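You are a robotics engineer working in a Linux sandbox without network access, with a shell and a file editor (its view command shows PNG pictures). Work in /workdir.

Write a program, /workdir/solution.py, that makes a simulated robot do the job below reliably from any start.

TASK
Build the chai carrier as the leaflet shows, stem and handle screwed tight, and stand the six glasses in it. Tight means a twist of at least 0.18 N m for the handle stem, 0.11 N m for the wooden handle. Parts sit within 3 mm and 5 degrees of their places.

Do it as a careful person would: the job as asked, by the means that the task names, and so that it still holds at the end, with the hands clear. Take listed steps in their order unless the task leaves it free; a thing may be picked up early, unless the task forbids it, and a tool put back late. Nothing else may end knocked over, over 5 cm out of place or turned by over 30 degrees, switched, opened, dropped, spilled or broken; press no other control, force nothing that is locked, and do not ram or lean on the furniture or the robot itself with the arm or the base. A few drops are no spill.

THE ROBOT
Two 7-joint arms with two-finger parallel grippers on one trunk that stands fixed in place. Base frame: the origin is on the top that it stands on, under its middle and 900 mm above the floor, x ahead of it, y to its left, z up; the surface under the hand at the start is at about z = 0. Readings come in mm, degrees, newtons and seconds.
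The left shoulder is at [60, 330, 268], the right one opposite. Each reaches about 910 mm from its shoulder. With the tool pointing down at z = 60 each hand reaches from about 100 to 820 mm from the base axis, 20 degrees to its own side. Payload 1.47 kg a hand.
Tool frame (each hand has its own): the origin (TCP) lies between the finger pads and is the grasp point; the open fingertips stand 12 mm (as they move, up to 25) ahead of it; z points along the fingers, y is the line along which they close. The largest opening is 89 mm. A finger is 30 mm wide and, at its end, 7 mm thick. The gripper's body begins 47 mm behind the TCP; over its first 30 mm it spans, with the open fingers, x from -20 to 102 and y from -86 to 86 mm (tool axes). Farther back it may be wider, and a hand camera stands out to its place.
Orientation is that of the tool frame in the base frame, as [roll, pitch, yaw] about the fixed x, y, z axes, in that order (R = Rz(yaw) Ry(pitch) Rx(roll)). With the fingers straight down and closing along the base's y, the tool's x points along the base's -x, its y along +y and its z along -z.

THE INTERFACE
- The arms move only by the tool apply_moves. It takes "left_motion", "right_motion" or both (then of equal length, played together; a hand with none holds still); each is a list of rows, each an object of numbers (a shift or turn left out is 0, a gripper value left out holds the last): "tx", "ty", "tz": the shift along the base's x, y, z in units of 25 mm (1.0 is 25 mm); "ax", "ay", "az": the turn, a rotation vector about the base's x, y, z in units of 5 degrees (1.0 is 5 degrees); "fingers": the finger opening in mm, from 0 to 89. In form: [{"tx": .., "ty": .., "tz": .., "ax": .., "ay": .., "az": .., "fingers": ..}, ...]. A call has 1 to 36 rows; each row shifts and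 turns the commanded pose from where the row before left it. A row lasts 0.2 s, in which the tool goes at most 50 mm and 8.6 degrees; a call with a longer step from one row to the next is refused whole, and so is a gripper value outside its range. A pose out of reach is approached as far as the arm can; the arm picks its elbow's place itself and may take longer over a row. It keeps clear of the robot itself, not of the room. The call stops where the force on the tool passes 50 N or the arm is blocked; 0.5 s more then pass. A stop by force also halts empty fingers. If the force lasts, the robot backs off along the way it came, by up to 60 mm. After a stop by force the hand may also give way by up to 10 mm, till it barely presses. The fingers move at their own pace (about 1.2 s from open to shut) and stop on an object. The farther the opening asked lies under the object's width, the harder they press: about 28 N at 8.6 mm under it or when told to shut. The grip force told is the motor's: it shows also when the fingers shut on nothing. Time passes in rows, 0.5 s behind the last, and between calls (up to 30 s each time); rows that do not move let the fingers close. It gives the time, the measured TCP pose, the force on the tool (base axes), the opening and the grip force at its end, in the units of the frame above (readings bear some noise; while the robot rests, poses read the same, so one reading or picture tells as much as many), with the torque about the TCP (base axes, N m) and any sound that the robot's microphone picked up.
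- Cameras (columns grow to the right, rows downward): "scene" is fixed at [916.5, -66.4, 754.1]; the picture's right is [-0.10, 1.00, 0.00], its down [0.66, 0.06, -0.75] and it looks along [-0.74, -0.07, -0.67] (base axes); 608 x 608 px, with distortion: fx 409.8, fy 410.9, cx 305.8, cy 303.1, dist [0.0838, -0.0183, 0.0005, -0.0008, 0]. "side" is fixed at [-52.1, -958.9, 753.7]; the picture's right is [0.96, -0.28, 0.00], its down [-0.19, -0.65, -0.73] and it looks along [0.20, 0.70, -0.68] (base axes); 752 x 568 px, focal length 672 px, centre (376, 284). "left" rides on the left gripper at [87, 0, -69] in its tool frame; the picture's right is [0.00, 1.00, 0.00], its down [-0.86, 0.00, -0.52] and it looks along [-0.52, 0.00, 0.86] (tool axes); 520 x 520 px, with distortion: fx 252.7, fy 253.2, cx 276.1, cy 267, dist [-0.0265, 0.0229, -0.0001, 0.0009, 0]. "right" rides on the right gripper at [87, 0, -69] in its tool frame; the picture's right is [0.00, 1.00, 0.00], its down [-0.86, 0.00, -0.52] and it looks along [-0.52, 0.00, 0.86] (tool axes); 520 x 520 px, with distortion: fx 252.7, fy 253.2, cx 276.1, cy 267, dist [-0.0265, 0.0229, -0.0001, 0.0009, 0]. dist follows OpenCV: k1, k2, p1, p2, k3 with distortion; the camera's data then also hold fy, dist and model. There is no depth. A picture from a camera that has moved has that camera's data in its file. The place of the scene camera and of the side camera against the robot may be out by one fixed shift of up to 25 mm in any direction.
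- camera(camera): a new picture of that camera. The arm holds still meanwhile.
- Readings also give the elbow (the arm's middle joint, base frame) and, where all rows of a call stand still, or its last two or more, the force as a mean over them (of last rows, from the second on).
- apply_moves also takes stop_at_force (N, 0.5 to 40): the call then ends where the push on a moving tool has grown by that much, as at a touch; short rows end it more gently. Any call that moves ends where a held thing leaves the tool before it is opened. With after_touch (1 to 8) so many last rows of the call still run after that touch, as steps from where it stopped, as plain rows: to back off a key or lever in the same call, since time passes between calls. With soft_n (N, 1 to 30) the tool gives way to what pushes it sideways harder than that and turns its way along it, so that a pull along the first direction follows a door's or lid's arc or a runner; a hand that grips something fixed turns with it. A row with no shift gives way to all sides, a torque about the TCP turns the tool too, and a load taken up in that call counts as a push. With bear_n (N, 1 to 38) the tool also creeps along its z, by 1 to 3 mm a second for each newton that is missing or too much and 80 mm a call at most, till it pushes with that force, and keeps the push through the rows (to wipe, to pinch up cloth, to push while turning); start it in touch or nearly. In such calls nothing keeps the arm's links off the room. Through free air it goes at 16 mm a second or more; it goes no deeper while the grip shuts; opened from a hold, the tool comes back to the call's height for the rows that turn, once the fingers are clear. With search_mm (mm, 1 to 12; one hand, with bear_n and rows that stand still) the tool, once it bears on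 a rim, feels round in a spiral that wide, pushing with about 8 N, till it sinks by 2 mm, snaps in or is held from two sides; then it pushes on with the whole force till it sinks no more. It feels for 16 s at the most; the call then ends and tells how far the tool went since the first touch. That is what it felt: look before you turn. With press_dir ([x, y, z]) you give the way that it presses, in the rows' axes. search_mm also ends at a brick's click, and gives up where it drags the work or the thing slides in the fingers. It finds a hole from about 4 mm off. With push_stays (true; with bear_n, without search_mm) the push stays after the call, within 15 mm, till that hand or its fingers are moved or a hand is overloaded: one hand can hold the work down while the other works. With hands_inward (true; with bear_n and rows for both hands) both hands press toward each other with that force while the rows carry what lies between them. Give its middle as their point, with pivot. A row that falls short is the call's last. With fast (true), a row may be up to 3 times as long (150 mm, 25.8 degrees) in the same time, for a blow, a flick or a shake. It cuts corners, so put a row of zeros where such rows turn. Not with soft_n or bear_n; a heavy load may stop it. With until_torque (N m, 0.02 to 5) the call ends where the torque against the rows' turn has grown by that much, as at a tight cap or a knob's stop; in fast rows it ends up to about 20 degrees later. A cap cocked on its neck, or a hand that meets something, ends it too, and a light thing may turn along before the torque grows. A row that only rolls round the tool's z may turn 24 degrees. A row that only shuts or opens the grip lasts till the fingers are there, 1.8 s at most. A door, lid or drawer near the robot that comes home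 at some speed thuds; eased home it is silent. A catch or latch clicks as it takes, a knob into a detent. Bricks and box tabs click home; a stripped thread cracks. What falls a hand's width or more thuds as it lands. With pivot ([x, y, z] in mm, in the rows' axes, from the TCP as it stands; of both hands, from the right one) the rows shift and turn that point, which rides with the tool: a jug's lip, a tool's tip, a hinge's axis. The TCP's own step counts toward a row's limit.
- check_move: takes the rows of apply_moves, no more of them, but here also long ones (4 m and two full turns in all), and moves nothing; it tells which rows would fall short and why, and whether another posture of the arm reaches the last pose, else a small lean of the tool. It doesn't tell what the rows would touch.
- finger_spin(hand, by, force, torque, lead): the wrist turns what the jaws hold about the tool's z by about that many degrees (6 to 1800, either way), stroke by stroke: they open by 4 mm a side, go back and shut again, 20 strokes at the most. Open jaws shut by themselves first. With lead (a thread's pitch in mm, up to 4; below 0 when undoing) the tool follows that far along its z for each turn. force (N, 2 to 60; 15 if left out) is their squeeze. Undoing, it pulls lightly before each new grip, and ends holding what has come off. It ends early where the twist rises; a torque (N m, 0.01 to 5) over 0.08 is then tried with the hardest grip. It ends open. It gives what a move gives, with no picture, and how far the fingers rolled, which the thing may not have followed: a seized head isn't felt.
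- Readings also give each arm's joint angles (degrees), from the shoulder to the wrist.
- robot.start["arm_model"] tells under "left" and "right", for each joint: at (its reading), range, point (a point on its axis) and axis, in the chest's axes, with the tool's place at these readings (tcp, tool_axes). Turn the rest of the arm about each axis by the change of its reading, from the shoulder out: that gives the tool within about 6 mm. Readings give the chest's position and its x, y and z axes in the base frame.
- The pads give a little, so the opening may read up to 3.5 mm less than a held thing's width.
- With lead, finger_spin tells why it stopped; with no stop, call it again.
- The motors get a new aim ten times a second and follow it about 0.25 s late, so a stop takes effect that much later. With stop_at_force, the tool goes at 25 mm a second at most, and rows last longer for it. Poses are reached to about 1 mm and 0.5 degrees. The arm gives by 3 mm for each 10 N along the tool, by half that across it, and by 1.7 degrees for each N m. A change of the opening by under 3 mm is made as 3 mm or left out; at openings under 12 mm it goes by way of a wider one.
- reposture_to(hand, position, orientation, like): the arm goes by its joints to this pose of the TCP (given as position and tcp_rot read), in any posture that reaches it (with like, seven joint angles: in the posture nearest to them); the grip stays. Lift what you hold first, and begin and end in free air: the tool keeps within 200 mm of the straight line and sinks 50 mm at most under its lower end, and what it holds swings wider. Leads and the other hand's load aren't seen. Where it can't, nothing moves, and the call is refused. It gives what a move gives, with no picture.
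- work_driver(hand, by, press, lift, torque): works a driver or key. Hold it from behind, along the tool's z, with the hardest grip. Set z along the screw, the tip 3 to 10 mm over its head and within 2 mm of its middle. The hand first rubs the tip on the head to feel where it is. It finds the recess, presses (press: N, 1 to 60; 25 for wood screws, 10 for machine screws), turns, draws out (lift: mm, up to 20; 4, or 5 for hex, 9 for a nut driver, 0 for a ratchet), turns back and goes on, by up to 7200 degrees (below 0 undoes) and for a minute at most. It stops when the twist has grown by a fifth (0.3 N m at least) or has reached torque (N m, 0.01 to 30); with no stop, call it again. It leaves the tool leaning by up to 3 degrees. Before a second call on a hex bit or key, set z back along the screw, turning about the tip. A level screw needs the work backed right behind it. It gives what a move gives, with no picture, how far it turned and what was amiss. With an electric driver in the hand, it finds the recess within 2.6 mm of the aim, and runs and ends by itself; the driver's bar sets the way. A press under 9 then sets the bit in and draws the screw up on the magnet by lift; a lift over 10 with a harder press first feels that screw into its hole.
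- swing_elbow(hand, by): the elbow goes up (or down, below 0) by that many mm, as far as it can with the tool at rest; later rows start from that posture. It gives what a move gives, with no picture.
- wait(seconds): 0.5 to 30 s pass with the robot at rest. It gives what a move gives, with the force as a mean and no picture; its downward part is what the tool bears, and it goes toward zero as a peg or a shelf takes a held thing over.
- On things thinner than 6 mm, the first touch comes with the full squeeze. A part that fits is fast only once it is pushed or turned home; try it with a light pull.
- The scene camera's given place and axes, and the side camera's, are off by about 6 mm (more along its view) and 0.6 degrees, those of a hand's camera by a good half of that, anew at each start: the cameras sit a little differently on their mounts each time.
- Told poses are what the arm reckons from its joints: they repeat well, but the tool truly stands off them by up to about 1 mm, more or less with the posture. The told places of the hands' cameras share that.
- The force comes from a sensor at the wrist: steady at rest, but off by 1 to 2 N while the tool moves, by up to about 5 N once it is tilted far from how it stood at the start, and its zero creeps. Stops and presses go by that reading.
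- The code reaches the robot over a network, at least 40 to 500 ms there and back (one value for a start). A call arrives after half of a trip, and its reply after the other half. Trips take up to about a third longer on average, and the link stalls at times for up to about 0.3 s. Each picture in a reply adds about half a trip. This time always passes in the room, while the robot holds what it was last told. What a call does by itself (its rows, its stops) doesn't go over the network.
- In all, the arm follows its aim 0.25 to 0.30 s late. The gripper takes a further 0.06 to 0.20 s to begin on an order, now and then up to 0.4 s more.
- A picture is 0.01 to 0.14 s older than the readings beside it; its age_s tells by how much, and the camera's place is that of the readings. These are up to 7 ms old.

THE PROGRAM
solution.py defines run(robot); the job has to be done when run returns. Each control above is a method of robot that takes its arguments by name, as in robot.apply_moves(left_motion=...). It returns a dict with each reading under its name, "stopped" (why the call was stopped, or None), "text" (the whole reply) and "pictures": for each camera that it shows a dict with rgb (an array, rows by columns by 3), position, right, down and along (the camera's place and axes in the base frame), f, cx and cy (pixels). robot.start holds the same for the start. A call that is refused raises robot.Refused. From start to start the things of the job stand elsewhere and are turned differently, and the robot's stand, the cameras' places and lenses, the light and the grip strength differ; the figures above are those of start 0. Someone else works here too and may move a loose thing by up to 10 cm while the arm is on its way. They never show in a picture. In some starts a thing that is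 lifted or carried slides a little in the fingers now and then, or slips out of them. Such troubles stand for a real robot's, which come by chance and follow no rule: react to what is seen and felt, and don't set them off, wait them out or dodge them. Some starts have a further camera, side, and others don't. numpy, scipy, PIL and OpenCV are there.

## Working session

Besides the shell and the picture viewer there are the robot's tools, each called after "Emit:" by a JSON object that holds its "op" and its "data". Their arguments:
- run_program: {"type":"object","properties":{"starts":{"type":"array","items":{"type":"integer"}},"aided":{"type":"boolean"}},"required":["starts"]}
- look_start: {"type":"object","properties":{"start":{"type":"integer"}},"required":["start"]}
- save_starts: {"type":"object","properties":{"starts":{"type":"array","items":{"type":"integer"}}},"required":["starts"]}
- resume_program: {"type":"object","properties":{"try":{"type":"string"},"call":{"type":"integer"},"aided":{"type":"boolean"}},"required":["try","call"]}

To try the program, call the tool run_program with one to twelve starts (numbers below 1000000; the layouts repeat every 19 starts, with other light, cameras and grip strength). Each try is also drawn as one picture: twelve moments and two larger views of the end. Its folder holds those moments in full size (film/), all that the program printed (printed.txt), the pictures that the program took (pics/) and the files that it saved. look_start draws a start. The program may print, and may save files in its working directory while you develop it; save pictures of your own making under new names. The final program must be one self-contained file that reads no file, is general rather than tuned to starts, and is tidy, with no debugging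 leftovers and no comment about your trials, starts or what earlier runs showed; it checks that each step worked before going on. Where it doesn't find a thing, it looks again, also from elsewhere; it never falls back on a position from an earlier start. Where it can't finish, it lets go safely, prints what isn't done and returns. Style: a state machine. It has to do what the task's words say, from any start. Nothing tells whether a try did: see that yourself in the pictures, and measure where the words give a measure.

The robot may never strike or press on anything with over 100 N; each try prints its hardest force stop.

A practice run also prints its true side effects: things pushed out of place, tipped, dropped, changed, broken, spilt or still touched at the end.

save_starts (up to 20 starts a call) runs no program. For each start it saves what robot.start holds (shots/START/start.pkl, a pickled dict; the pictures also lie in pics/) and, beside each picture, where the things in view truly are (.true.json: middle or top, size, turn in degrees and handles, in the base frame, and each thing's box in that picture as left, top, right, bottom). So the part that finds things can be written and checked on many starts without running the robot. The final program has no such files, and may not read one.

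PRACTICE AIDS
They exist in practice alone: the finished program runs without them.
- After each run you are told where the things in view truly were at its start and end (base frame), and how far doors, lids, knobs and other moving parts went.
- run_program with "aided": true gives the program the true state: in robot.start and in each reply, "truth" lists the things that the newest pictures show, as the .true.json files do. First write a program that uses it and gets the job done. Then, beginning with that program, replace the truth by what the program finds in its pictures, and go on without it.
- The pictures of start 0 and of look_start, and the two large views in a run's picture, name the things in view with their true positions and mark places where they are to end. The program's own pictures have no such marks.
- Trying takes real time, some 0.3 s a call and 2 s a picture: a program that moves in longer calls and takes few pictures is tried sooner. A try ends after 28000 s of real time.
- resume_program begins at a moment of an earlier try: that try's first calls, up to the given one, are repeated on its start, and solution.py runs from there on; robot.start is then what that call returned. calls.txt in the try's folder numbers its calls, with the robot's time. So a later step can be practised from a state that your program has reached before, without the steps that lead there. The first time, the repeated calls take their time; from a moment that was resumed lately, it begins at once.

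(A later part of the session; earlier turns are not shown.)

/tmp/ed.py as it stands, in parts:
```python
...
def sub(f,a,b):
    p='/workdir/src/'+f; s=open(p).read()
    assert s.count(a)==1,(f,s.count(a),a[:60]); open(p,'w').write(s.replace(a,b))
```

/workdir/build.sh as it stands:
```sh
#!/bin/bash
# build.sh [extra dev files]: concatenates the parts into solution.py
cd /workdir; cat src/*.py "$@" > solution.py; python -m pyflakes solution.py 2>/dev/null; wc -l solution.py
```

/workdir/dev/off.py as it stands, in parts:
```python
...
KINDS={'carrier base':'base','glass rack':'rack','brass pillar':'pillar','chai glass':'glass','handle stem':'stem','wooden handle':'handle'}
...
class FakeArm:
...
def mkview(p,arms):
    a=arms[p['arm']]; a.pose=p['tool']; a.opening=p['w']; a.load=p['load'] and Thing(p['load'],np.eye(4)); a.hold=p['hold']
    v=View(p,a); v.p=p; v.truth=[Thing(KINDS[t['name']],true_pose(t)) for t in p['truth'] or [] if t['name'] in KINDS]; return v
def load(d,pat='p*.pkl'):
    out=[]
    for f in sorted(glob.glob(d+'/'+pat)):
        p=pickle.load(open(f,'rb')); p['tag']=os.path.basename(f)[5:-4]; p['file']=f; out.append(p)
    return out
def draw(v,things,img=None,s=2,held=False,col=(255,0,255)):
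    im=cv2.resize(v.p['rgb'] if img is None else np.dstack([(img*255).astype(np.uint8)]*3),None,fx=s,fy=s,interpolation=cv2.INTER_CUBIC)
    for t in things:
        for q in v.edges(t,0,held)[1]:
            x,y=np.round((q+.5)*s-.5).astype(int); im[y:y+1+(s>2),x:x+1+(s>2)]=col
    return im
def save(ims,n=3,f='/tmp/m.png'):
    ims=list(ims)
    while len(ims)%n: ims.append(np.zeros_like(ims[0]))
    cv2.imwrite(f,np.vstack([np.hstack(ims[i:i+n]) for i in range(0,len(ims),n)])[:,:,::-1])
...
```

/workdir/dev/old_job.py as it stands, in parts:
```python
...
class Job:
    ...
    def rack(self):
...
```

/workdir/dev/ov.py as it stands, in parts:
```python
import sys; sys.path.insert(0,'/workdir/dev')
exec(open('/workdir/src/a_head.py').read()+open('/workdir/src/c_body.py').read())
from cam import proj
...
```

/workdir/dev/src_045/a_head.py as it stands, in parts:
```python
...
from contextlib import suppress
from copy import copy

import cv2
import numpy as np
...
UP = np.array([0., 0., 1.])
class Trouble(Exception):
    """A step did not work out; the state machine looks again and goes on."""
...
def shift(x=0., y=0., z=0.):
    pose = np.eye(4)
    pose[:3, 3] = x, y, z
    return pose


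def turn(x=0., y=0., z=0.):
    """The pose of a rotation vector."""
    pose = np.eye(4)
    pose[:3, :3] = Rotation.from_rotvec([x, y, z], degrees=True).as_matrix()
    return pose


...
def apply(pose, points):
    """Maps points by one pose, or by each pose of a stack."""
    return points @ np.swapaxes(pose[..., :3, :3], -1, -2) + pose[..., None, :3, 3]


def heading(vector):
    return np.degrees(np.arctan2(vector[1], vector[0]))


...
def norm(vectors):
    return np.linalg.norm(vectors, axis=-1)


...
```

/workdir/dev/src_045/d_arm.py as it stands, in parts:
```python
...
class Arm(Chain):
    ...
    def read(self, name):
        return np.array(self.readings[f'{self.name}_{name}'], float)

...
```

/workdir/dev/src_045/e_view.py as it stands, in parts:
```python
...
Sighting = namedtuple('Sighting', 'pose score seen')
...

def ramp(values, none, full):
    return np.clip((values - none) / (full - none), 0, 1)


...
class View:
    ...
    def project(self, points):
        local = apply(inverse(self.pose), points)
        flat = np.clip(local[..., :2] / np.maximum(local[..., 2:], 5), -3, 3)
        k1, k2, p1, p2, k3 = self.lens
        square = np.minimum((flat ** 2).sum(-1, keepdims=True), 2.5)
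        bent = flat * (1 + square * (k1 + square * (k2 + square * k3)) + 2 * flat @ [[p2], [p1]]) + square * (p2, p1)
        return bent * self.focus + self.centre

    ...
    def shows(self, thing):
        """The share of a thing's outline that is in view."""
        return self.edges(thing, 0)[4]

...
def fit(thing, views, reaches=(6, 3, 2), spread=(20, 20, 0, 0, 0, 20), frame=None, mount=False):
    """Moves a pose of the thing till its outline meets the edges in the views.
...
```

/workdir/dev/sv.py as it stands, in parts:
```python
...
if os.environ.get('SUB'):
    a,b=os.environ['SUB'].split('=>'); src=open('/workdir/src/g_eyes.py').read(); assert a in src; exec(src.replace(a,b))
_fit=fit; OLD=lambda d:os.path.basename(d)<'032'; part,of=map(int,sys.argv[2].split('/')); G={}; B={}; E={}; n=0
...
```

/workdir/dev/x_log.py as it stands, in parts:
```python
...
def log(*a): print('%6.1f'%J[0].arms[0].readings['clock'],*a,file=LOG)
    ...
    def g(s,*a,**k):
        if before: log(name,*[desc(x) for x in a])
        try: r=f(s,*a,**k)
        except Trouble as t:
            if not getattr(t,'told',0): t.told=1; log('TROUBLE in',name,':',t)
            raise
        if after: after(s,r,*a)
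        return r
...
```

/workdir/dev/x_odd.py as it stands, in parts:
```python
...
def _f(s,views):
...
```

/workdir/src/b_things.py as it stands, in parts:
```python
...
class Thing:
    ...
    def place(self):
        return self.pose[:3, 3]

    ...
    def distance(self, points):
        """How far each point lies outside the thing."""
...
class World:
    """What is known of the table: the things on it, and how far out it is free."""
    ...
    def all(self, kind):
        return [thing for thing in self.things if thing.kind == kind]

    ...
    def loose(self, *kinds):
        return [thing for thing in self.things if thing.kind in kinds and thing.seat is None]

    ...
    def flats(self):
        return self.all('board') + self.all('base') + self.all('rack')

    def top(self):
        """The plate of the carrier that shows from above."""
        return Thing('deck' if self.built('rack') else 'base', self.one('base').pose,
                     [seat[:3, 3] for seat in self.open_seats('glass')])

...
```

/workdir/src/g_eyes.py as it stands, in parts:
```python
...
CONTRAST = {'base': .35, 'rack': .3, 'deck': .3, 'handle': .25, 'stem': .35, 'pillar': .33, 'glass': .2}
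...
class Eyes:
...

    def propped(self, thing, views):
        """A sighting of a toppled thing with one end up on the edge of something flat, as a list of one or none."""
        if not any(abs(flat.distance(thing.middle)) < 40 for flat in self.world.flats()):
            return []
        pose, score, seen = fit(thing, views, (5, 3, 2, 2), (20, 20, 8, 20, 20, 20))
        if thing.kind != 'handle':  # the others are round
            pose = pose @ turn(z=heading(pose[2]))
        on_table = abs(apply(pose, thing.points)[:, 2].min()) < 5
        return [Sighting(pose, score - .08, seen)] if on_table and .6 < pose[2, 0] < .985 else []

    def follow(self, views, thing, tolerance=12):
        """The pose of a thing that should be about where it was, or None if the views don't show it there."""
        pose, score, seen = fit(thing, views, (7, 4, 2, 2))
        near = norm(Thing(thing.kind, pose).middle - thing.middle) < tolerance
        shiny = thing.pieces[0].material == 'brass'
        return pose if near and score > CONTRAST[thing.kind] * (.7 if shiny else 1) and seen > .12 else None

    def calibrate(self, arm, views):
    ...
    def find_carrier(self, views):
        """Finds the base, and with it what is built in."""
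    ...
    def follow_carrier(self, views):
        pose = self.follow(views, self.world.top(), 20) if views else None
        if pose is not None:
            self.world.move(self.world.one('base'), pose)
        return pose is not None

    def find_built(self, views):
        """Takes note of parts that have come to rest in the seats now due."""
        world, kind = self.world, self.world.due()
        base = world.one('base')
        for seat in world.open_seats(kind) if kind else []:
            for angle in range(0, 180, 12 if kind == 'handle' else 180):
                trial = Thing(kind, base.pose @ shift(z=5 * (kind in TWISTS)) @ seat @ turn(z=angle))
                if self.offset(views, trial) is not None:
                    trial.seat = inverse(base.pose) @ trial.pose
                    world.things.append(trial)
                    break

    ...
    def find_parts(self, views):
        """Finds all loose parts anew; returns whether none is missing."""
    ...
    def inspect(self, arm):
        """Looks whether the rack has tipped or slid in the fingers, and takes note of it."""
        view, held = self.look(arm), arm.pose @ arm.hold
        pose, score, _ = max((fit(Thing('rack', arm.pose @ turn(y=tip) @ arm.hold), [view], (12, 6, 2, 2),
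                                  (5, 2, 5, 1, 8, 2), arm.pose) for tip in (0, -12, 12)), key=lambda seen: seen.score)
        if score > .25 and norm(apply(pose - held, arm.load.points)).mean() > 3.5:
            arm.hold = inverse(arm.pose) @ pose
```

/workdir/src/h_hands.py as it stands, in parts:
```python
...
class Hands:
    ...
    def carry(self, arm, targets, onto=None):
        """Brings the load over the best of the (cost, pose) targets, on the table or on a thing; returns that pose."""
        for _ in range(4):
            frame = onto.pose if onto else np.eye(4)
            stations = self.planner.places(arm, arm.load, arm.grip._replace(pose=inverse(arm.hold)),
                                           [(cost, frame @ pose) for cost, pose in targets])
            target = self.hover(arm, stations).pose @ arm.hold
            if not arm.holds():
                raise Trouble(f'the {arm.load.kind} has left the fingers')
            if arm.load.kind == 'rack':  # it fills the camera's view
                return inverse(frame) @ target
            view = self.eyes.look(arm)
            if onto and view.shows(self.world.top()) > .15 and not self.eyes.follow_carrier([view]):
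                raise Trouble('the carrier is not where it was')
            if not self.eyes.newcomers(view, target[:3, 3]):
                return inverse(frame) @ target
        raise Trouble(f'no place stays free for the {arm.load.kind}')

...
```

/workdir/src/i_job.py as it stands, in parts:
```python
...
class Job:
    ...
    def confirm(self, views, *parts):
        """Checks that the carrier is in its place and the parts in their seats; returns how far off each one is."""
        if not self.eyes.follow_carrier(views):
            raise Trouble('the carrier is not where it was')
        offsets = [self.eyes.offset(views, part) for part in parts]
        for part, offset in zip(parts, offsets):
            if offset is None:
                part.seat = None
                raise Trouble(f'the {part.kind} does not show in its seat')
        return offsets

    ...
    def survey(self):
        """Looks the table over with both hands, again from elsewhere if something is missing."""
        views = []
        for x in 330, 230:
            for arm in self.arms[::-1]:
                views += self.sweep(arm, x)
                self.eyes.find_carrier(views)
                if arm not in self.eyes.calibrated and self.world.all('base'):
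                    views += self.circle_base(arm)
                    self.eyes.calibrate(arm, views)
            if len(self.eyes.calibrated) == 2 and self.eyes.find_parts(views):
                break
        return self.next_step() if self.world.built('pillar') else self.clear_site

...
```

View /tmp/m.png

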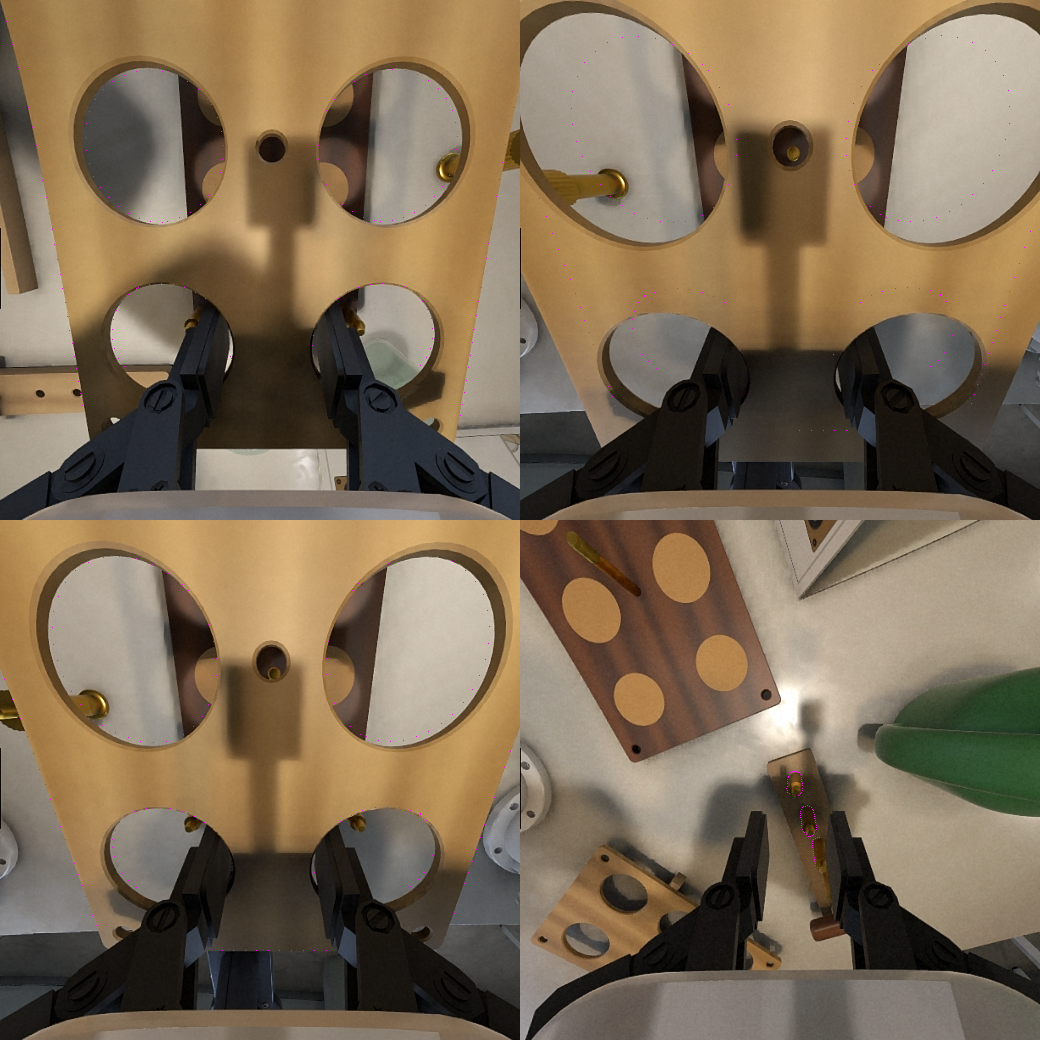

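```bash
cd /workdir/runs; python - <<'EOF'
import glob,re,collections
C=collections.Counter(); S=[]
for f in sorted(glob.glob('0[345]*/log.txt')):
    if f<'034': continue
    L=open(f).read().split('\n')
    for i,l in enumerate(L):
        m=re.search(r' grasp rack.*plan\((\d+),(\w+),g(\d+)\)',l)
        if m:
            out=[]
            for x in L[i+1:i+22]:
                x=x[7:].strip()
                if x.startswith(('grasp ','survey','recover','start_th')): break
                if x.startswith(('PECK','TROUBLE')): out.append(x[:48])
                if x.startswith('lowered'): low=float(x.split()[1]); out.append('low %.1f'%low)
                if x.startswith('inspect'): out.append('insp'+str(re.search(r'tool\) (\[.*?\]|None)',x).group(1)))
            odd=any(o.startswith(('PECK','TROUBLE')) for o in out) or abs(low)>2.5
            C[m.group(3),odd]+=1
            if odd: print(f[:12],'g',m.group(3),' | '.join(out)[:190])
print(sorted(C.items()))
EOF
```

```text
035_start191 g 72 insp[-0.1  0.9 -1. ] | low -5.2 | TROUBLE in insert : the rack finds nothing benea
035_start193 g 12 insp[-0.  -0.2 -0. ] | low 6.8 | PECKS [-1.  -0.6]
035_start199 g 0 insp[0.2 0.  0.1] | low 5.3
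036_start205 g 12 insp[-1.3 -0.   0.6] | low 1.2 | PECKS [0. 0.]
036_start209 g 0 insp[ 0.1 -0.2 -0.3] | low 0.0 | PECKS [-0.  -1.2]
036_start210 g 72 insp[-0.8  0.1 -0.4] | low -5.4 | TROUBLE in insert : the rack finds nothing benea
036_start217 g 0 TROUBLE in fit_part : stopped in row 4 (right ha
036_start220 g 0 insp[ 0.4  0.2 -0.7] | low 5.3
041_start232 g 12 insp[-1.1  1.7  3.2] | low 4.0
041_start239 g 0 insp[-0.3  0.3  0.4] | low 5.7
042_start232 g 12 insp[0.2 2.2 3.1] | low 3.1
042_start233 g 12 insp[-0.1  0.4  0.5] | low 0.3 | PECKS [ 0.1 -1.2]
042_start236 g 0 insp[-0.2 -0.1  0.3] | low 0.3 | PECKS [ 1.4 -1.1]
043_start246 g 12 insp[ 0.9 -0.5  0.5] | low 0.2 | PECKS [-0.1  0.6]
044_start260 g 12 insp[-0.6  0.2  0.3] | low 0.5 | PECKS [-0.6  1.7]
051_start265 g 12 TROUBLE in fit_part : stopped in row 4 (right ha
051_start267 g 72 insp[ 0.8 -0.3 -0.6] | low -5.7 | TROUBLE in insert : the rack finds nothing benea
051_start267 g 42 insp[  0.4   1.  -14.9] | low -5.8 | TROUBLE in insert : the rack finds nothing benea
[(('0', False), 20), (('0', True), 6), (('12', False), 27), (('12', True), 8), (('42', False), 3), (('42', True), 1), (('72', True), 3)]
```

```bash
cd /workdir/runs; grep -B3 "carrier is not where" 051_*/log.txt | grep -v "^--" | grep "picture\|follow" | cut -c1-150; cd ..; export OMP_NUM_THREADS=1; cat > /tmp/a.py <<'EOF'
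exec(open('/workdir/dev/off.py').read())
import re
ims=[]
for d in sorted(glob.glob('/workdir/runs/051_*')):
    L=open(d+'/log.txt').read().split('\n'); n=0
    for i,l in enumerate(L):
        if 'carrier is not where' in l and n<2:
            k=int([re.search(r'picture (\d+)',x).group(1) for x in L[i-4:i] if 'picture' in x][-1]); n+=1
            p=pickle.load(open(glob.glob(d+'/p%03d*'%k)[0],'rb')); arms={p['arm']:FakeArm(p['arm'])}; arms[p['arm']].mount=p['mount']; v=mkview(p,arms)
            b=[Thing(k,q) for k,q,_ in p['world'] if k=='base']; print(d[-3:],k,p['tag'] if 'tag' in p else '',v.shows(b[0]),fit(b[0],[v],(7,4,2,2))[1:])
            ims.append(draw(v,b,s=1))
save(ims,2)
EOF
python /tmp/a.py
```

```text
051_start265/log.txt- 483.0   picture 40 confirm
051_start265/log.txt- 483.0   follow base[ 253. -118.   39.] LOST score 0.54 seen 0.06
051_start266/log.txt- 527.8   picture 41 confirm
051_start266/log.txt- 527.8   follow base[ 274. -201.   39.] LOST score 0.58 seen 0.07
051_start267/log.txt- 347.9   picture 30 carry
051_start267/log.txt- 347.9   follow base[218. -35.  39.] LOST score 0.32 seen 0.47
051_start267/log.txt- 450.0   picture 39 carry
051_start267/log.txt- 450.0   follow base[218. -35.  39.] LOST score 0.32 seen 0.47
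051_start267/log.txt- 552.9   picture 48 carry
051_start267/log.txt- 552.9   follow base[218. -35.  39.] LOST score 0.32 seen 0.47
051_start267/log.txt- 674.3   picture 58 confirm
051_start267/log.txt- 674.3   follow base[217. -33.  39.] LOST score 0.35 seen 0.47
265 40  0.061452513966480445 (np.float64(0.5393732431045914), np.float64(0.061452513966480445))
266 41  0.0670391061452514 (np.float64(0.5830563550151857), np.float64(0.0670391061452514))
267 30  0.4748603351955307 (np.float64(0.321861145023041), np.float64(0.4692737430167598))
267 39  0.4748603351955307 (np.float64(0.3186299741084517), np.float64(0.4720670391061452))
```

View /tmp/m.png

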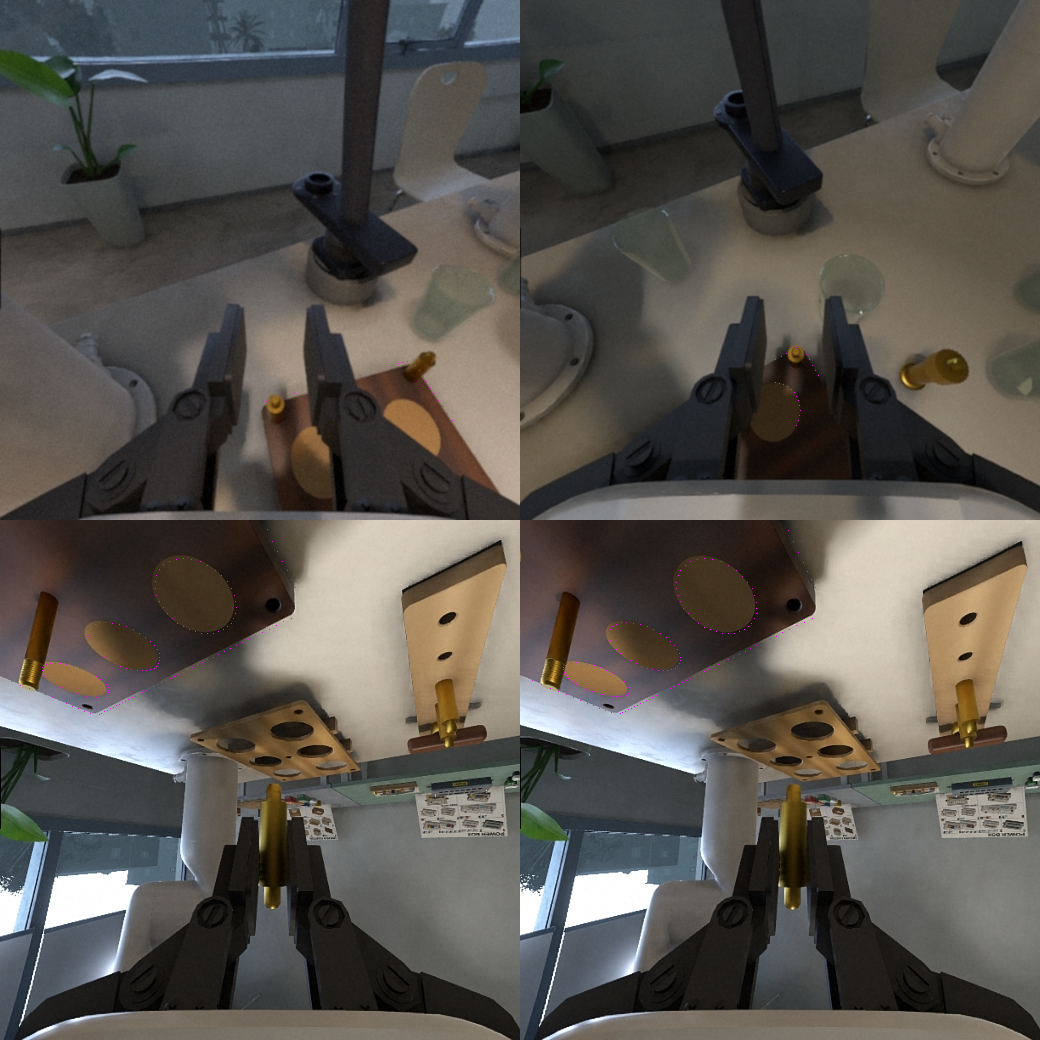

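```bash
cd /workdir; export OMP_NUM_THREADS=1; cat > dev/fo.py <<'EOF'
# single-view follow on logged grasp pictures: narrow against wide fits
exec(open('/workdir/dev/off.py').read())
import re
R={}
for d in sorted(glob.glob('/workdir/runs/'+sys.argv[1])):
    if not os.path.exists(d+'/log.txt'): continue
    L=open(d+'/log.txt').read().split('\n')
    for i,l in enumerate(L):
        m=re.search(r'picture (\d+) (grasp|roll_out)',l); k=i+1<len(L) and re.search(r'follow (\w+)\[(.*?)\]',L[i+1])
        if not(m and k): continue
        p=pickle.load(open(glob.glob(d+'/p%03d_*'%int(m.group(1)))[0],'rb'))
        if not p['truth']: continue
        arms={p['arm']:FakeArm(p['arm'])}; arms[p['arm']].mount=p['mount']; v=mkview(p,arms); c=np.array(k.group(2).split(),float)
        t=min((Thing(a,q) for a,q,_ in p['world'] if a==k.group(1)),key=lambda t:norm(t.middle-c))
        T=[np.array(u['centre']) for u in p['truth'] if KINDS.get(u['name'])==t.kind]
        if not T: continue
        tr=min(T,key=lambda u:norm(u-t.middle)); row=[norm((tr-t.middle)[:2])]
        for reaches in (7,4,2,2),(3,2,2):
            s=fit(t,[v],reaches); row+=[norm((Thing(t.kind,s.pose).middle-tr)[:2]),s.score]
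        R.setdefault((t.kind,bool(t.upright)),[]).append(row+[d[-12:]+' '+m.group(1)])
for k,rows in R.items():
    a=np.array([r[:5] for r in rows]); ok=a[:,0]<12; best=np.where(a[:,4]>a[:,2]-.03,a[:,3],a[:,1])
    print(k,len(a),*['%s %s'%(n,np.percentile(x[ok],[50,95,100]).round(1)) for n,x in(('prior',a[:,0]),('wide',a[:,1]),('narrow',a[:,3]),('best',best))])
    for r in rows:
        if r[0]<12 and max(r[1],r[3])>4.5: print('    ',r[5],np.round(r[:5],2).tolist())
EOF
python dev/fo.py '04[1-4]_*' > /tmp/o1 & python dev/fo.py '051_*' > /tmp/o2; python dev/fo.py '03[5-6]_*' > /tmp/o3; wait; cat /tmp/o1 /tmp/o2 /tmp/o3
```

```text
('glass', True) 78 prior [1.2 2.3 3.4] wide [1.4 2.2 3.1] narrow [1.4 2.2 3.1] best [1.4 2.2 3.1]
('base', True) 17 prior [1.1 2.6 2.6] wide [1.  2.  2.1] narrow [1.  2.  2.1] best [1.  2.  2.1]
('stem', False) 69 prior [1.5 5.1 5.8] wide [1.4 2.8 3.2] narrow [1.4 2.8 3.2] best [1.4 2.8 3.2]
('pillar', True) 163 prior [0.9 2.1 3. ] wide [1.2 2.1 2.9] narrow [1.2 2.3 2.8] best [1.2 2.3 2.8]
('pillar', False) 73 prior [1.1 2.7 3.8] wide [1.7 4.2 7.3] narrow [1.7 3.7 6.9] best [1.5 3.7 6.9]
     042_start240 55 [3.23, 6.36, 0.31, 2.34, 0.34]
     042_start240 76 [1.35, 4.69, 0.23, 4.05, 0.24]
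     042_start240 83 [2.69, 7.35, 0.3, 6.95, 0.31]
     042_start240 90 [2.75, 6.04, 0.28, 4.36, 0.3]
('rack', True) 31 prior [1.2 2.2 2.4] wide [1.2 1.7 3.1] narrow [1.2 1.7 3.1] best [1.2 1.7 3.1]
('stem', True) 12 prior [1.5 2.9 3.6] wide [1.4 2.1 2.3] narrow [1.4 2.2 2.3] best [1.4 2.2 2.3]
('handle', True) 16 prior [1.6 2.6 2.6] wide [1.3 3.  3.1] narrow [1.3 2.9 3.1] best [1.3 2.9 3.1]
('handle', False) 2 prior [1.8 2.5 2.6] wide [2.6 4.  4.2] narrow [2.7 4.  4.2] best [2.7 4.  4.2]
('stem', False) 9 prior [1.4 5.5 5.7] wide [1.7 2.1 2.1] narrow [1.3 2.  2.1] best [1.3 2.  2.1]
('pillar', True) 30 prior [1.  3.6 4. ] wide [ 1.4  7.9 11.9] narrow [1.4 2.4 3.6] best [1.4 2.7 3.6]
     051_start264 15 [1.05, 11.27, 0.36, 1.5, 0.48]
     051_start264 24 [0.78, 11.85, 0.35, 1.98, 0.46]
('pillar', False) 13 prior [1.6 7.1 8.8] wide [0.8 3.7 5.2] narrow [0.9 4.2 5.3] best [0.8 4.2 5.3]
     051_start265 47 [8.76, 5.24, 0.53, 5.3, 0.52]
('glass', True) 3 prior [1.1 1.2 1.2] wide [1.1 1.5 1.6] narrow [1.1 1.5 1.5] best [1.1 1.5 1.5]
('rack', True) 7 prior [1.2 1.9 2.1] wide [1.3 2.1 2.2] narrow [1.3 2.1 2.2] best [1.3 2.1 2.2]
('base', True) 2 prior [1.3 1.3 1.3] wide [1.2 1.4 1.4] narrow [1.2 1.4 1.4] best [1.2 1.4 1.4]
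('base', True) 9 prior [1.4 2.  2.1] wide [0.9 1.8 1.9] narrow [0.9 1.8 1.9] best [0.9 1.8 1.9]
('stem', False) 43 prior [1.6 5.1 5.8] wide [1.2 2.9 3. ] narrow [1.2 2.9 2.9] best [1.2 2.9 2.9]
('pillar', True) 99 prior [1.1 2.2 2.6] wide [1.3 2.6 3. ] narrow [1.3 2.5 2.7] best [1.3 2.5 2.7]
('rack', True) 27 prior [1.2 2.3 2.5] wide [1.2 2.8 3. ] narrow [1.2 2.8 3. ] best [1.2 2.8 3. ]
('stem', True) 25 prior [1.  2.2 3.2] wide [1.2 2.4 2.5] narrow [1.2 2.4 2.5] best [1.2 2.4 2.5]
('glass', True) 160 prior [0.9 1.8 2.7] wide [1.3 1.9 3.1] narrow [1.2 2.  3.1] best [1.2 2.  3.1]
('handle', True) 30 prior [1.5 3.2 3.6] wide [1.5 2.7 2.9] narrow [1.5 2.7 2.9] best [1.5 2.7 2.9]
('glass', False) 4 prior [1.  3.8 4.2] wide [1.4 1.9 2. ] narrow [1.4 1.9 2. ] best [1.4 1.9 2. ]
('handle', False) 3 prior [1.2 1.2 1.2] wide [1.1 1.6 1.6] narrow [1.1 1.6 1.6] best [1.1 1.6 1.6]
```

```bash
cd /workdir; export OMP_NUM_THREADS=1; cat > /tmp/e1.py <<'EOF'
exec(open('/tmp/ed.py').read())
sub('g_eyes.py','''        pose, score, seen = fit(thing, views, (7, 4, 2, 2))
        near = norm(Thing(thing.kind, pose).middle - thing.middle) < tolerance
        shiny = thing.pieces[0].material == 'brass'
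        return pose if near and score > CONTRAST[thing.kind] * (.7 if shiny else 1) and seen > .12 else None
''','''        pose, score, seen = best_of(fit(thing, views, reaches) for reaches in ((3, 2, 2), (7, 4, 2, 2)))
        near = norm(Thing(thing.kind, pose).middle - thing.middle) < tolerance
        glossy = thing.kind in ('base', 'pillar', 'stem')
        return pose if near and score > CONTRAST[thing.kind] * (.7 if glossy else 1) and seen > .12 else None
''')
sub('e_view.py','''def ramp(values, none, full):
''','''def best_of(sightings):
    return max(sightings, key=lambda sighting: sighting.score)


def ramp(values, none, full):
''')
sub('g_eyes.py','''        pose, score, _ = max((fit(Thing('rack', arm.pose @ turn(y=tip) @ arm.hold), [view], (12, 6, 2, 2),
                                  (5, 2, 5, 1, 8, 2), arm.pose) for tip in (0, -12, 12)), key=lambda seen: seen.score)
''','''        slips = np.eye(4), turn(y=12), turn(y=-12), shift(z=12), shift(z=-12)
        pose, score, _ = best_of(fit(Thing('rack', arm.pose @ slip @ arm.hold), [view], (12, 6, 2, 2),
                                     (5, 2, 5, 1, 8, 2), arm.pose) for slip in slips)
''')
sub('g_eyes.py','''    def find_built(self, views):
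''','''    def check_carrier(self, views):
        """Makes sure that the carrier is where it was, unless the views show too little of it."""
        if any(view.shows(self.world.top()) > .15 for view in views) and not self.follow_carrier(views):
            raise Trouble('the carrier is not where it was')

    def find_built(self, views):
''')
sub('h_hands.py','''            if onto and view.shows(self.world.top()) > .15 and not self.eyes.follow_carrier([view]):
                raise Trouble('the carrier is not where it was')
''','''            if onto:
                self.eyes.check_carrier([view])
''')
sub('i_job.py','''        if not self.eyes.follow_carrier(views):
            raise Trouble('the carrier is not where it was')
        offsets''','''        self.eyes.check_carrier(views)
        offsets''')
EOF
python /tmp/e1.py; cat >> dev/off.py <<'EOF'
def survey(run,last,count=6):
    """The world and the views of a logged survey that ends with this picture."""
    ps=[pickle.load(open(glob.glob('/workdir/runs/%s/p%03d_*'%(run,k))[0],'rb')) for k in range(last-count+1,last+1)]
    arms={n:FakeArm(n) for n in('right','left')}; arms['right'].trunk=[Thing('mast',shift())]+[Thing('column',shift(60,s*330)) for s in(-1,1)]
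    for p in ps: arms[p['arm']].mount=p['mount']
    w=World()
    for k,pose,seat in ps[-1]['world']:
        t=Thing(k,pose); t.seat=seat; t.tight=True; w.things.append(t)
    w.edge=max(t.place[0] for t in w.all('board'))+25
    vs=[mkview(p,arms) for p in ps]; return w,Eyes(None,w,list(arms.values())),vs
def crops(vs,things,c,r=40,s=5):
    ims=[]
    for v in vs:
        x,y=v.project(np.array([c],float))[0].astype(int)
        if 0<x<520 and 0<y<440: im=draw(v,things,s=s); x,y=np.clip((x,y),r,520-r); ims.append(im[s*(y-r):s*(y+r),s*(x-r):s*(x+r)])
    return ims
EOF
cat > /tmp/a.py <<'EOF'
exec(open('/workdir/dev/off.py').read())
ims=[]
for run,last,c in ('051_start262',33,(255,38,13)),('051_start265',37,(404,-141,13)):
    w,e,vs=survey(run,last); e.find_carrier(vs); S=[]; _f=fit
    def fit(*a,**k):
        s=_f(*a,**k); u=Thing(a[0].kind,s.pose)
        if u.kind=='pillar' and norm(u.middle-c)<45: print('  ',a[0].middle,'%.0f'%heading(a[0].pose[:,2]),'->',u.middle,u.pose[:3,2].round(2).tolist(),'%.2f'%s.score,len(a)>3)
        return s
    print(e.find_parts(vs)); fit=_f
    t=min(w.loose('pillar'),key=lambda t:norm(t.middle-c)); print(t.middle,t.upright); ims+=crops(vs,[t],c)[:4]
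save(ims,4)
EOF
python /tmp/a.py
```

```text
   [256.  40.  36.] 0 -> [256.  41.  36.] [0.0, 0.0, 1.0] 0.37 False
   [256.  32.  46.] 0 -> [256.6  32.7  46. ] [0.0, 0.0, 1.0] 0.33 False
   [256.  56.  46.] 0 -> [256.4  51.   46. ] [0.0, 0.0, 1.0] 0.24 False
   [256.  32.   7.] 90 -> [256.6  32.9   7. ] [-0.08, 1.0, -0.03] 0.43 True
   [256.  56.   7.] 90 -> [252.6  54.3   7. ] [-0.19, 0.98, 0.0] 0.32 False
   [256.  56.   7.] 90 -> [255.   46.6   7.1] [-0.14, 0.95, -0.27] 0.40 True
   [256.  12.  23.] 90 -> [258.1  13.   23. ] [-0.08, 1.0, 0.0] 0.27 False
   [256.  12.  23.] 90 -> [257.7  20.2  19.6] [-0.1, 0.99, -0.04] 0.34 True
True
[256.  41.  36.] True
   [ 408. -136.   36.] 0 -> [ 412.7 -140.8   36. ] [0.0, 0.0, 1.0] 0.11 False
   [ 384. -136.   46.] 0 -> [ 386.4 -139.    46. ] [0.0, 0.0, 1.0] 0.14 False
   [ 404. -140.    7.] -0 -> [ 401.8 -141.1   12.9] [0.93, -0.0, -0.36] 0.51 True
   [ 380. -140.   23.] -0 -> [ 377.2 -142.9   23. ] [0.99, 0.12, 0.0] 0.15 False
   [ 380. -140.   23.] -0 -> [ 396.9 -141.    15.1] [0.95, -0.01, -0.32] 0.52 True
True
[ 396.9 -141.    15.1] False
```

View /tmp/m.png

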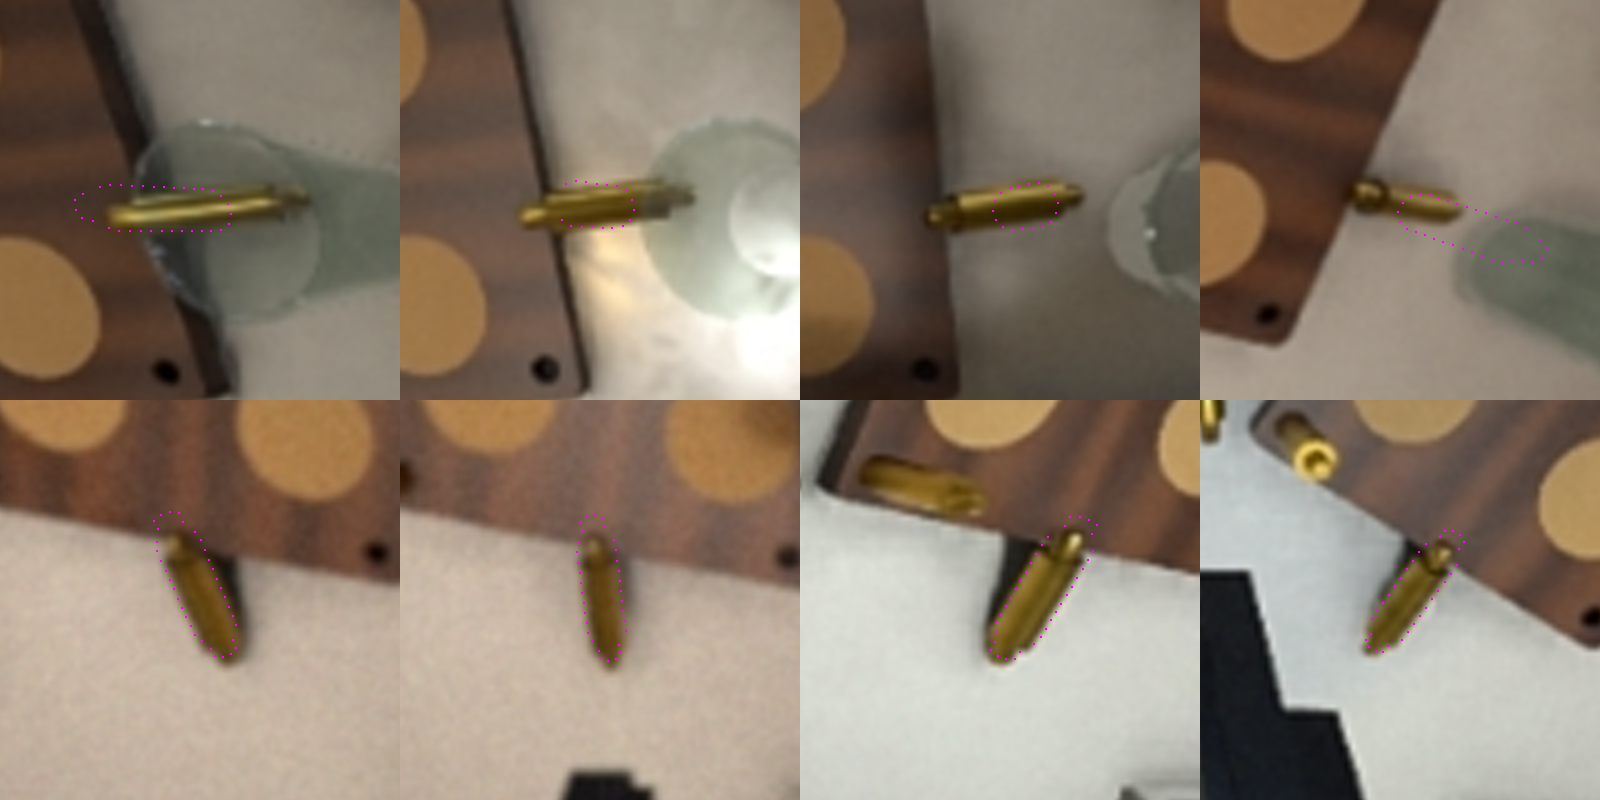

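```bash
cd /workdir; export OMP_NUM_THREADS=1; cat > /tmp/e1.py <<'EOF'
exec(open('/tmp/ed.py').read())
s=open('/workdir/src/g_eyes.py').read(); a=s.index('    def propped('); b=s.index('    def follow(')
sub('g_eyes.py',s[a:b],'''    def propped(self, thing, views):
        """Sightings of a toppled thing with one end on the table and the other up on the edge of something flat."""
        bar = thing.kind == 'handle'
        along, middle = thing.pose[:3, 1 if bar else 2], thing.middle
        if not any(abs(flat.distance(middle)) < 35 for flat in self.world.flats()):
            return
        for tilt, step in product((-22, 22), (-7, 7)):
            pose = shift(*middle + step * along) @ turn(*tilt * np.cross(UP, along)) @ shift(*-middle) @ thing.pose
            pose[2, 3] -= apply(pose, thing.points)[:, 2].min()
            pose, score, seen = fit(Thing(thing.kind, pose), views, (5, 3, 2), (20, 20, 4, 8, 8, 20))
            pose = pose if bar else pose @ turn(z=heading(pose[2]))
            if abs(apply(pose, thing.points)[:, 2].min()) < 5 and .6 < pose[2, 0] < .975:
                yield Sighting(pose, score - .08, seen)

''')
sub('a_head.py','from copy import copy\n','from copy import copy\nfrom itertools import product\n')
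EOF
python /tmp/e1.py; cat > /tmp/a.py <<'EOF'
exec(open('/workdir/dev/off.py').read())
for run,last,c in ('051_start262',33,(255,38,13)),('051_start262',40,(255,38,13)),('051_start262',47,(255,38,13)),('051_start265',37,(404,-141,13)),('051_start265',46,(404,-141,13)),('051_start262',23,(397,-298,19)),('051_start263',25,(393,-332,18)),('051_start267',28,(392,-236,17)),('051_start267',28,(303,96,7)):
    w,e,vs=survey(run,last); e.find_carrier(vs); t0=time.time(); ok=e.find_parts(vs)
    t=min(w.loose('pillar'),key=lambda t:norm(t.middle-c)); print(run,ok,t.middle-c,t.pose[:3,2].round(2).tolist(),'%.2f'%fit(t,vs,()).score,'%.1fs'%(time.time()-t0))
EOF
python /tmp/a.py
```

```text
051_start262 True [ 1.  3. 23.] [0.0, 0.0, 1.0] 0.37 7.1s
051_start262 True [ 1.3 -3.9  3.9] [-0.08, 0.86, -0.51] 0.46 6.7s
051_start262 True [ 1.2 -4.   4.1] [-0.08, 0.86, -0.51] 0.45 6.8s
051_start265 True [-3.8 -0.1  0.4] [0.94, -0.0, -0.35] 0.53 6.9s
051_start265 True [-4.  -0.1  0.6] [0.94, -0.0, -0.34] 0.52 5.9s
051_start262 True [-0.5 -0.3 -2. ] [0.79, -0.2, 0.58] 0.67 8.1s
051_start263 True [ 1.1 -0.5  1.6] [0.86, -0.18, 0.47] 0.63 6.7s
051_start267 True [-0.5 -1.2 -1.3] [0.87, -0.09, 0.48] 0.67 6.3s
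051_start267 True [ 1.9 -4.2  0. ] [-0.29, 0.96, 0.0] 0.45 6.2s
```

```bash
cd /workdir; export OMP_NUM_THREADS=1 OPENBLAS_NUM_THREADS=1; cat > /tmp/e1.py <<'EOF'
exec(open('/tmp/ed.py').read())
sub('g_eyes.py','score - .08','score - .04')
sub('i_job.py','''        """Looks the table over with both hands, again from elsewhere if something is missing."""
        views = []
''','''        """Looks the table over with both hands, again from elsewhere if something is missing or a trouble recurs."""
        views, recurs = [], any(trouble in self.troubles[:-1] for trouble in self.troubles[-1:])
''')
sub('i_job.py',"if len(self.eyes.calibrated) == 2 and self.eyes.find_parts(views):","if len(self.eyes.calibrated) == 2 and self.eyes.find_parts(views) and not recurs:")
EOF
python /tmp/e1.py; python /tmp/a.py | head -1; (timeout 560 python dev/sv.py '04[1-4]_*' 0/2 > /tmp/o1 &  timeout 560 python dev/sv.py '04[1-4]_*' 1/2 > /tmp/o2; wait); cat /tmp/o1 /tmp/o2
```

```text
051_start262 True [ 1.5 -8.6  6.6] [-0.08, 0.9, -0.42] 0.42 5.0s
65 surveys
base err 0.8/1.6 good [0.0, 0.0, 0.0] bad [0]
rack err 1.4/2.3 good [0.58, 0.6, 0.65] bad [0.35, 0.35, 0.35]
handle err 1.5/3.2 good [0.61, 0.65, 0.72] bad [0.24, 0.3, 0.31]
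stem err 1.0/3.4 good [0.46, 0.47, 0.65] bad [0.32, 0.33, 0.37]
pillar err 1.2/2.8 good [0.5, 0.56, 0.66] bad [0.36, 0.37, 0.37]
glass err 1.2/3.3 good [0.29, 0.36, 0.43] bad [0.1, 0.16, 0.19]
60 surveys
base err 0.7/2.1 good [0.0, 0.0, 0.0] bad [0]
rack err 1.2/2.4 good [0.58, 0.6, 0.65] bad [0.37, 0.37, 0.37]
handle err 1.1/2.8 good [0.67, 0.69, 0.72] bad [0.31, 0.32, 0.35]
stem err 1.0/2.3 good [0.44, 0.46, 0.6] bad [0.32, 0.32, 0.35]
pillar err 1.0/3.8 good [0.41, 0.52, 0.65] bad [0.35, 0.36, 0.37]
glass err 1.2/3.4 good [0.29, 0.35, 0.42] bad [0.15, 0.19, 0.19]
```

```bash
cd /workdir; ./build.sh dev/x_log.py dev/x_odd.py dev/x_prop.py; python -c "import solution" && rm -f log.txt moves.txt; cat dev/x_drop.py
```

```text
1907 solution.py
# ---- fault injection: lets things fall early in their lift
_pick=Hands.pick; DROPS={}
def _p(s,thing,plan):
    a=plan.arm
    if not DROPS:
        rng=DROPS['rng']=np.random.default_rng(int(abs(a.robot.start['left_position'][0]*977+a.robot.start['left_position'][1]*131+a.robot.start['right_position'][0]*53)))
        DROPS.update(glass=sorted(rng.choice(6,2,replace=False)),handle=[0]*(rng.random()<.6),stem=[0]*(rng.random()<.4),rack=[0]*(rng.random()<.3),pillar=[],n={})
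    rng=DROPS['rng']; k=thing.kind; n=DROPS['n'].get(k,0)
    if thing.upright: DROPS['n'][k]=n+1
    if not thing.upright or n not in DROPS[k]: return _pick(s,thing,plan)
    s.grasp(thing,plan); thing.seat=None; clear=a.berth(thing)@a.aim; h=rng.uniform(35,70)
    a.move(shift(z=3)@a.aim,shift(z=4)@clear,shift(z=20)@clear,pace=6); a.move(shift(z=h-20)@a.aim)
    v=turn(z=rng.uniform(0,360))[:3,0]*{'glass':20,'handle':12,'stem':8,'rack':4,'pillar':6}[k]; p=a.aim[:3,3]; before=a.aim
    a.glide(shift(*p)@turn(*v)@shift(*-p)@a.aim); log('DROP',desc(thing),'h %.0f'%h); a.load=None; a.glide(a.grip.opening); a.glide(shift(z=60)@before)
    raise Trouble('injected drop')
Hands.pick=_p
Job.MOST_TROUBLES=8
def _n(s):
    if s.arms[0].readings['clock']>2400: s.troubles+=['dev time limit']*19
    return _next(s)
Job.next_step=_n
_fp=Eyes.find_parts
def _f(s,views):
    r=_fp(s,views); T={}
    for f in range(N[0]-len(views),N[0]):
        try:
            for t in pickle.load(open(f'p{f:03d}_sweep.pkl','rb'))['truth'] or []:
                if t['name'] in KINDS: T[t['name'],tuple(t['centre'])]=t
        except OSError: pass
    for t in T.values():
        k=KINDS[t['name']]; m=[x for x in s.world.all(k)]; d=min([norm(x.middle-t['centre']) for x in m]+[999])
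        if d>4.5 or 4<t['tilt']<83 or t['tilt']>93 or k in('handle','rack') and t['tilt']>3: log('  ODD',k,t['centre'],'yaw',t['yaw'],'tilt',t['tilt'],'miss %.0f'%d,'pic',N[0]-1)
    return r
Eyes.find_parts=_f
```

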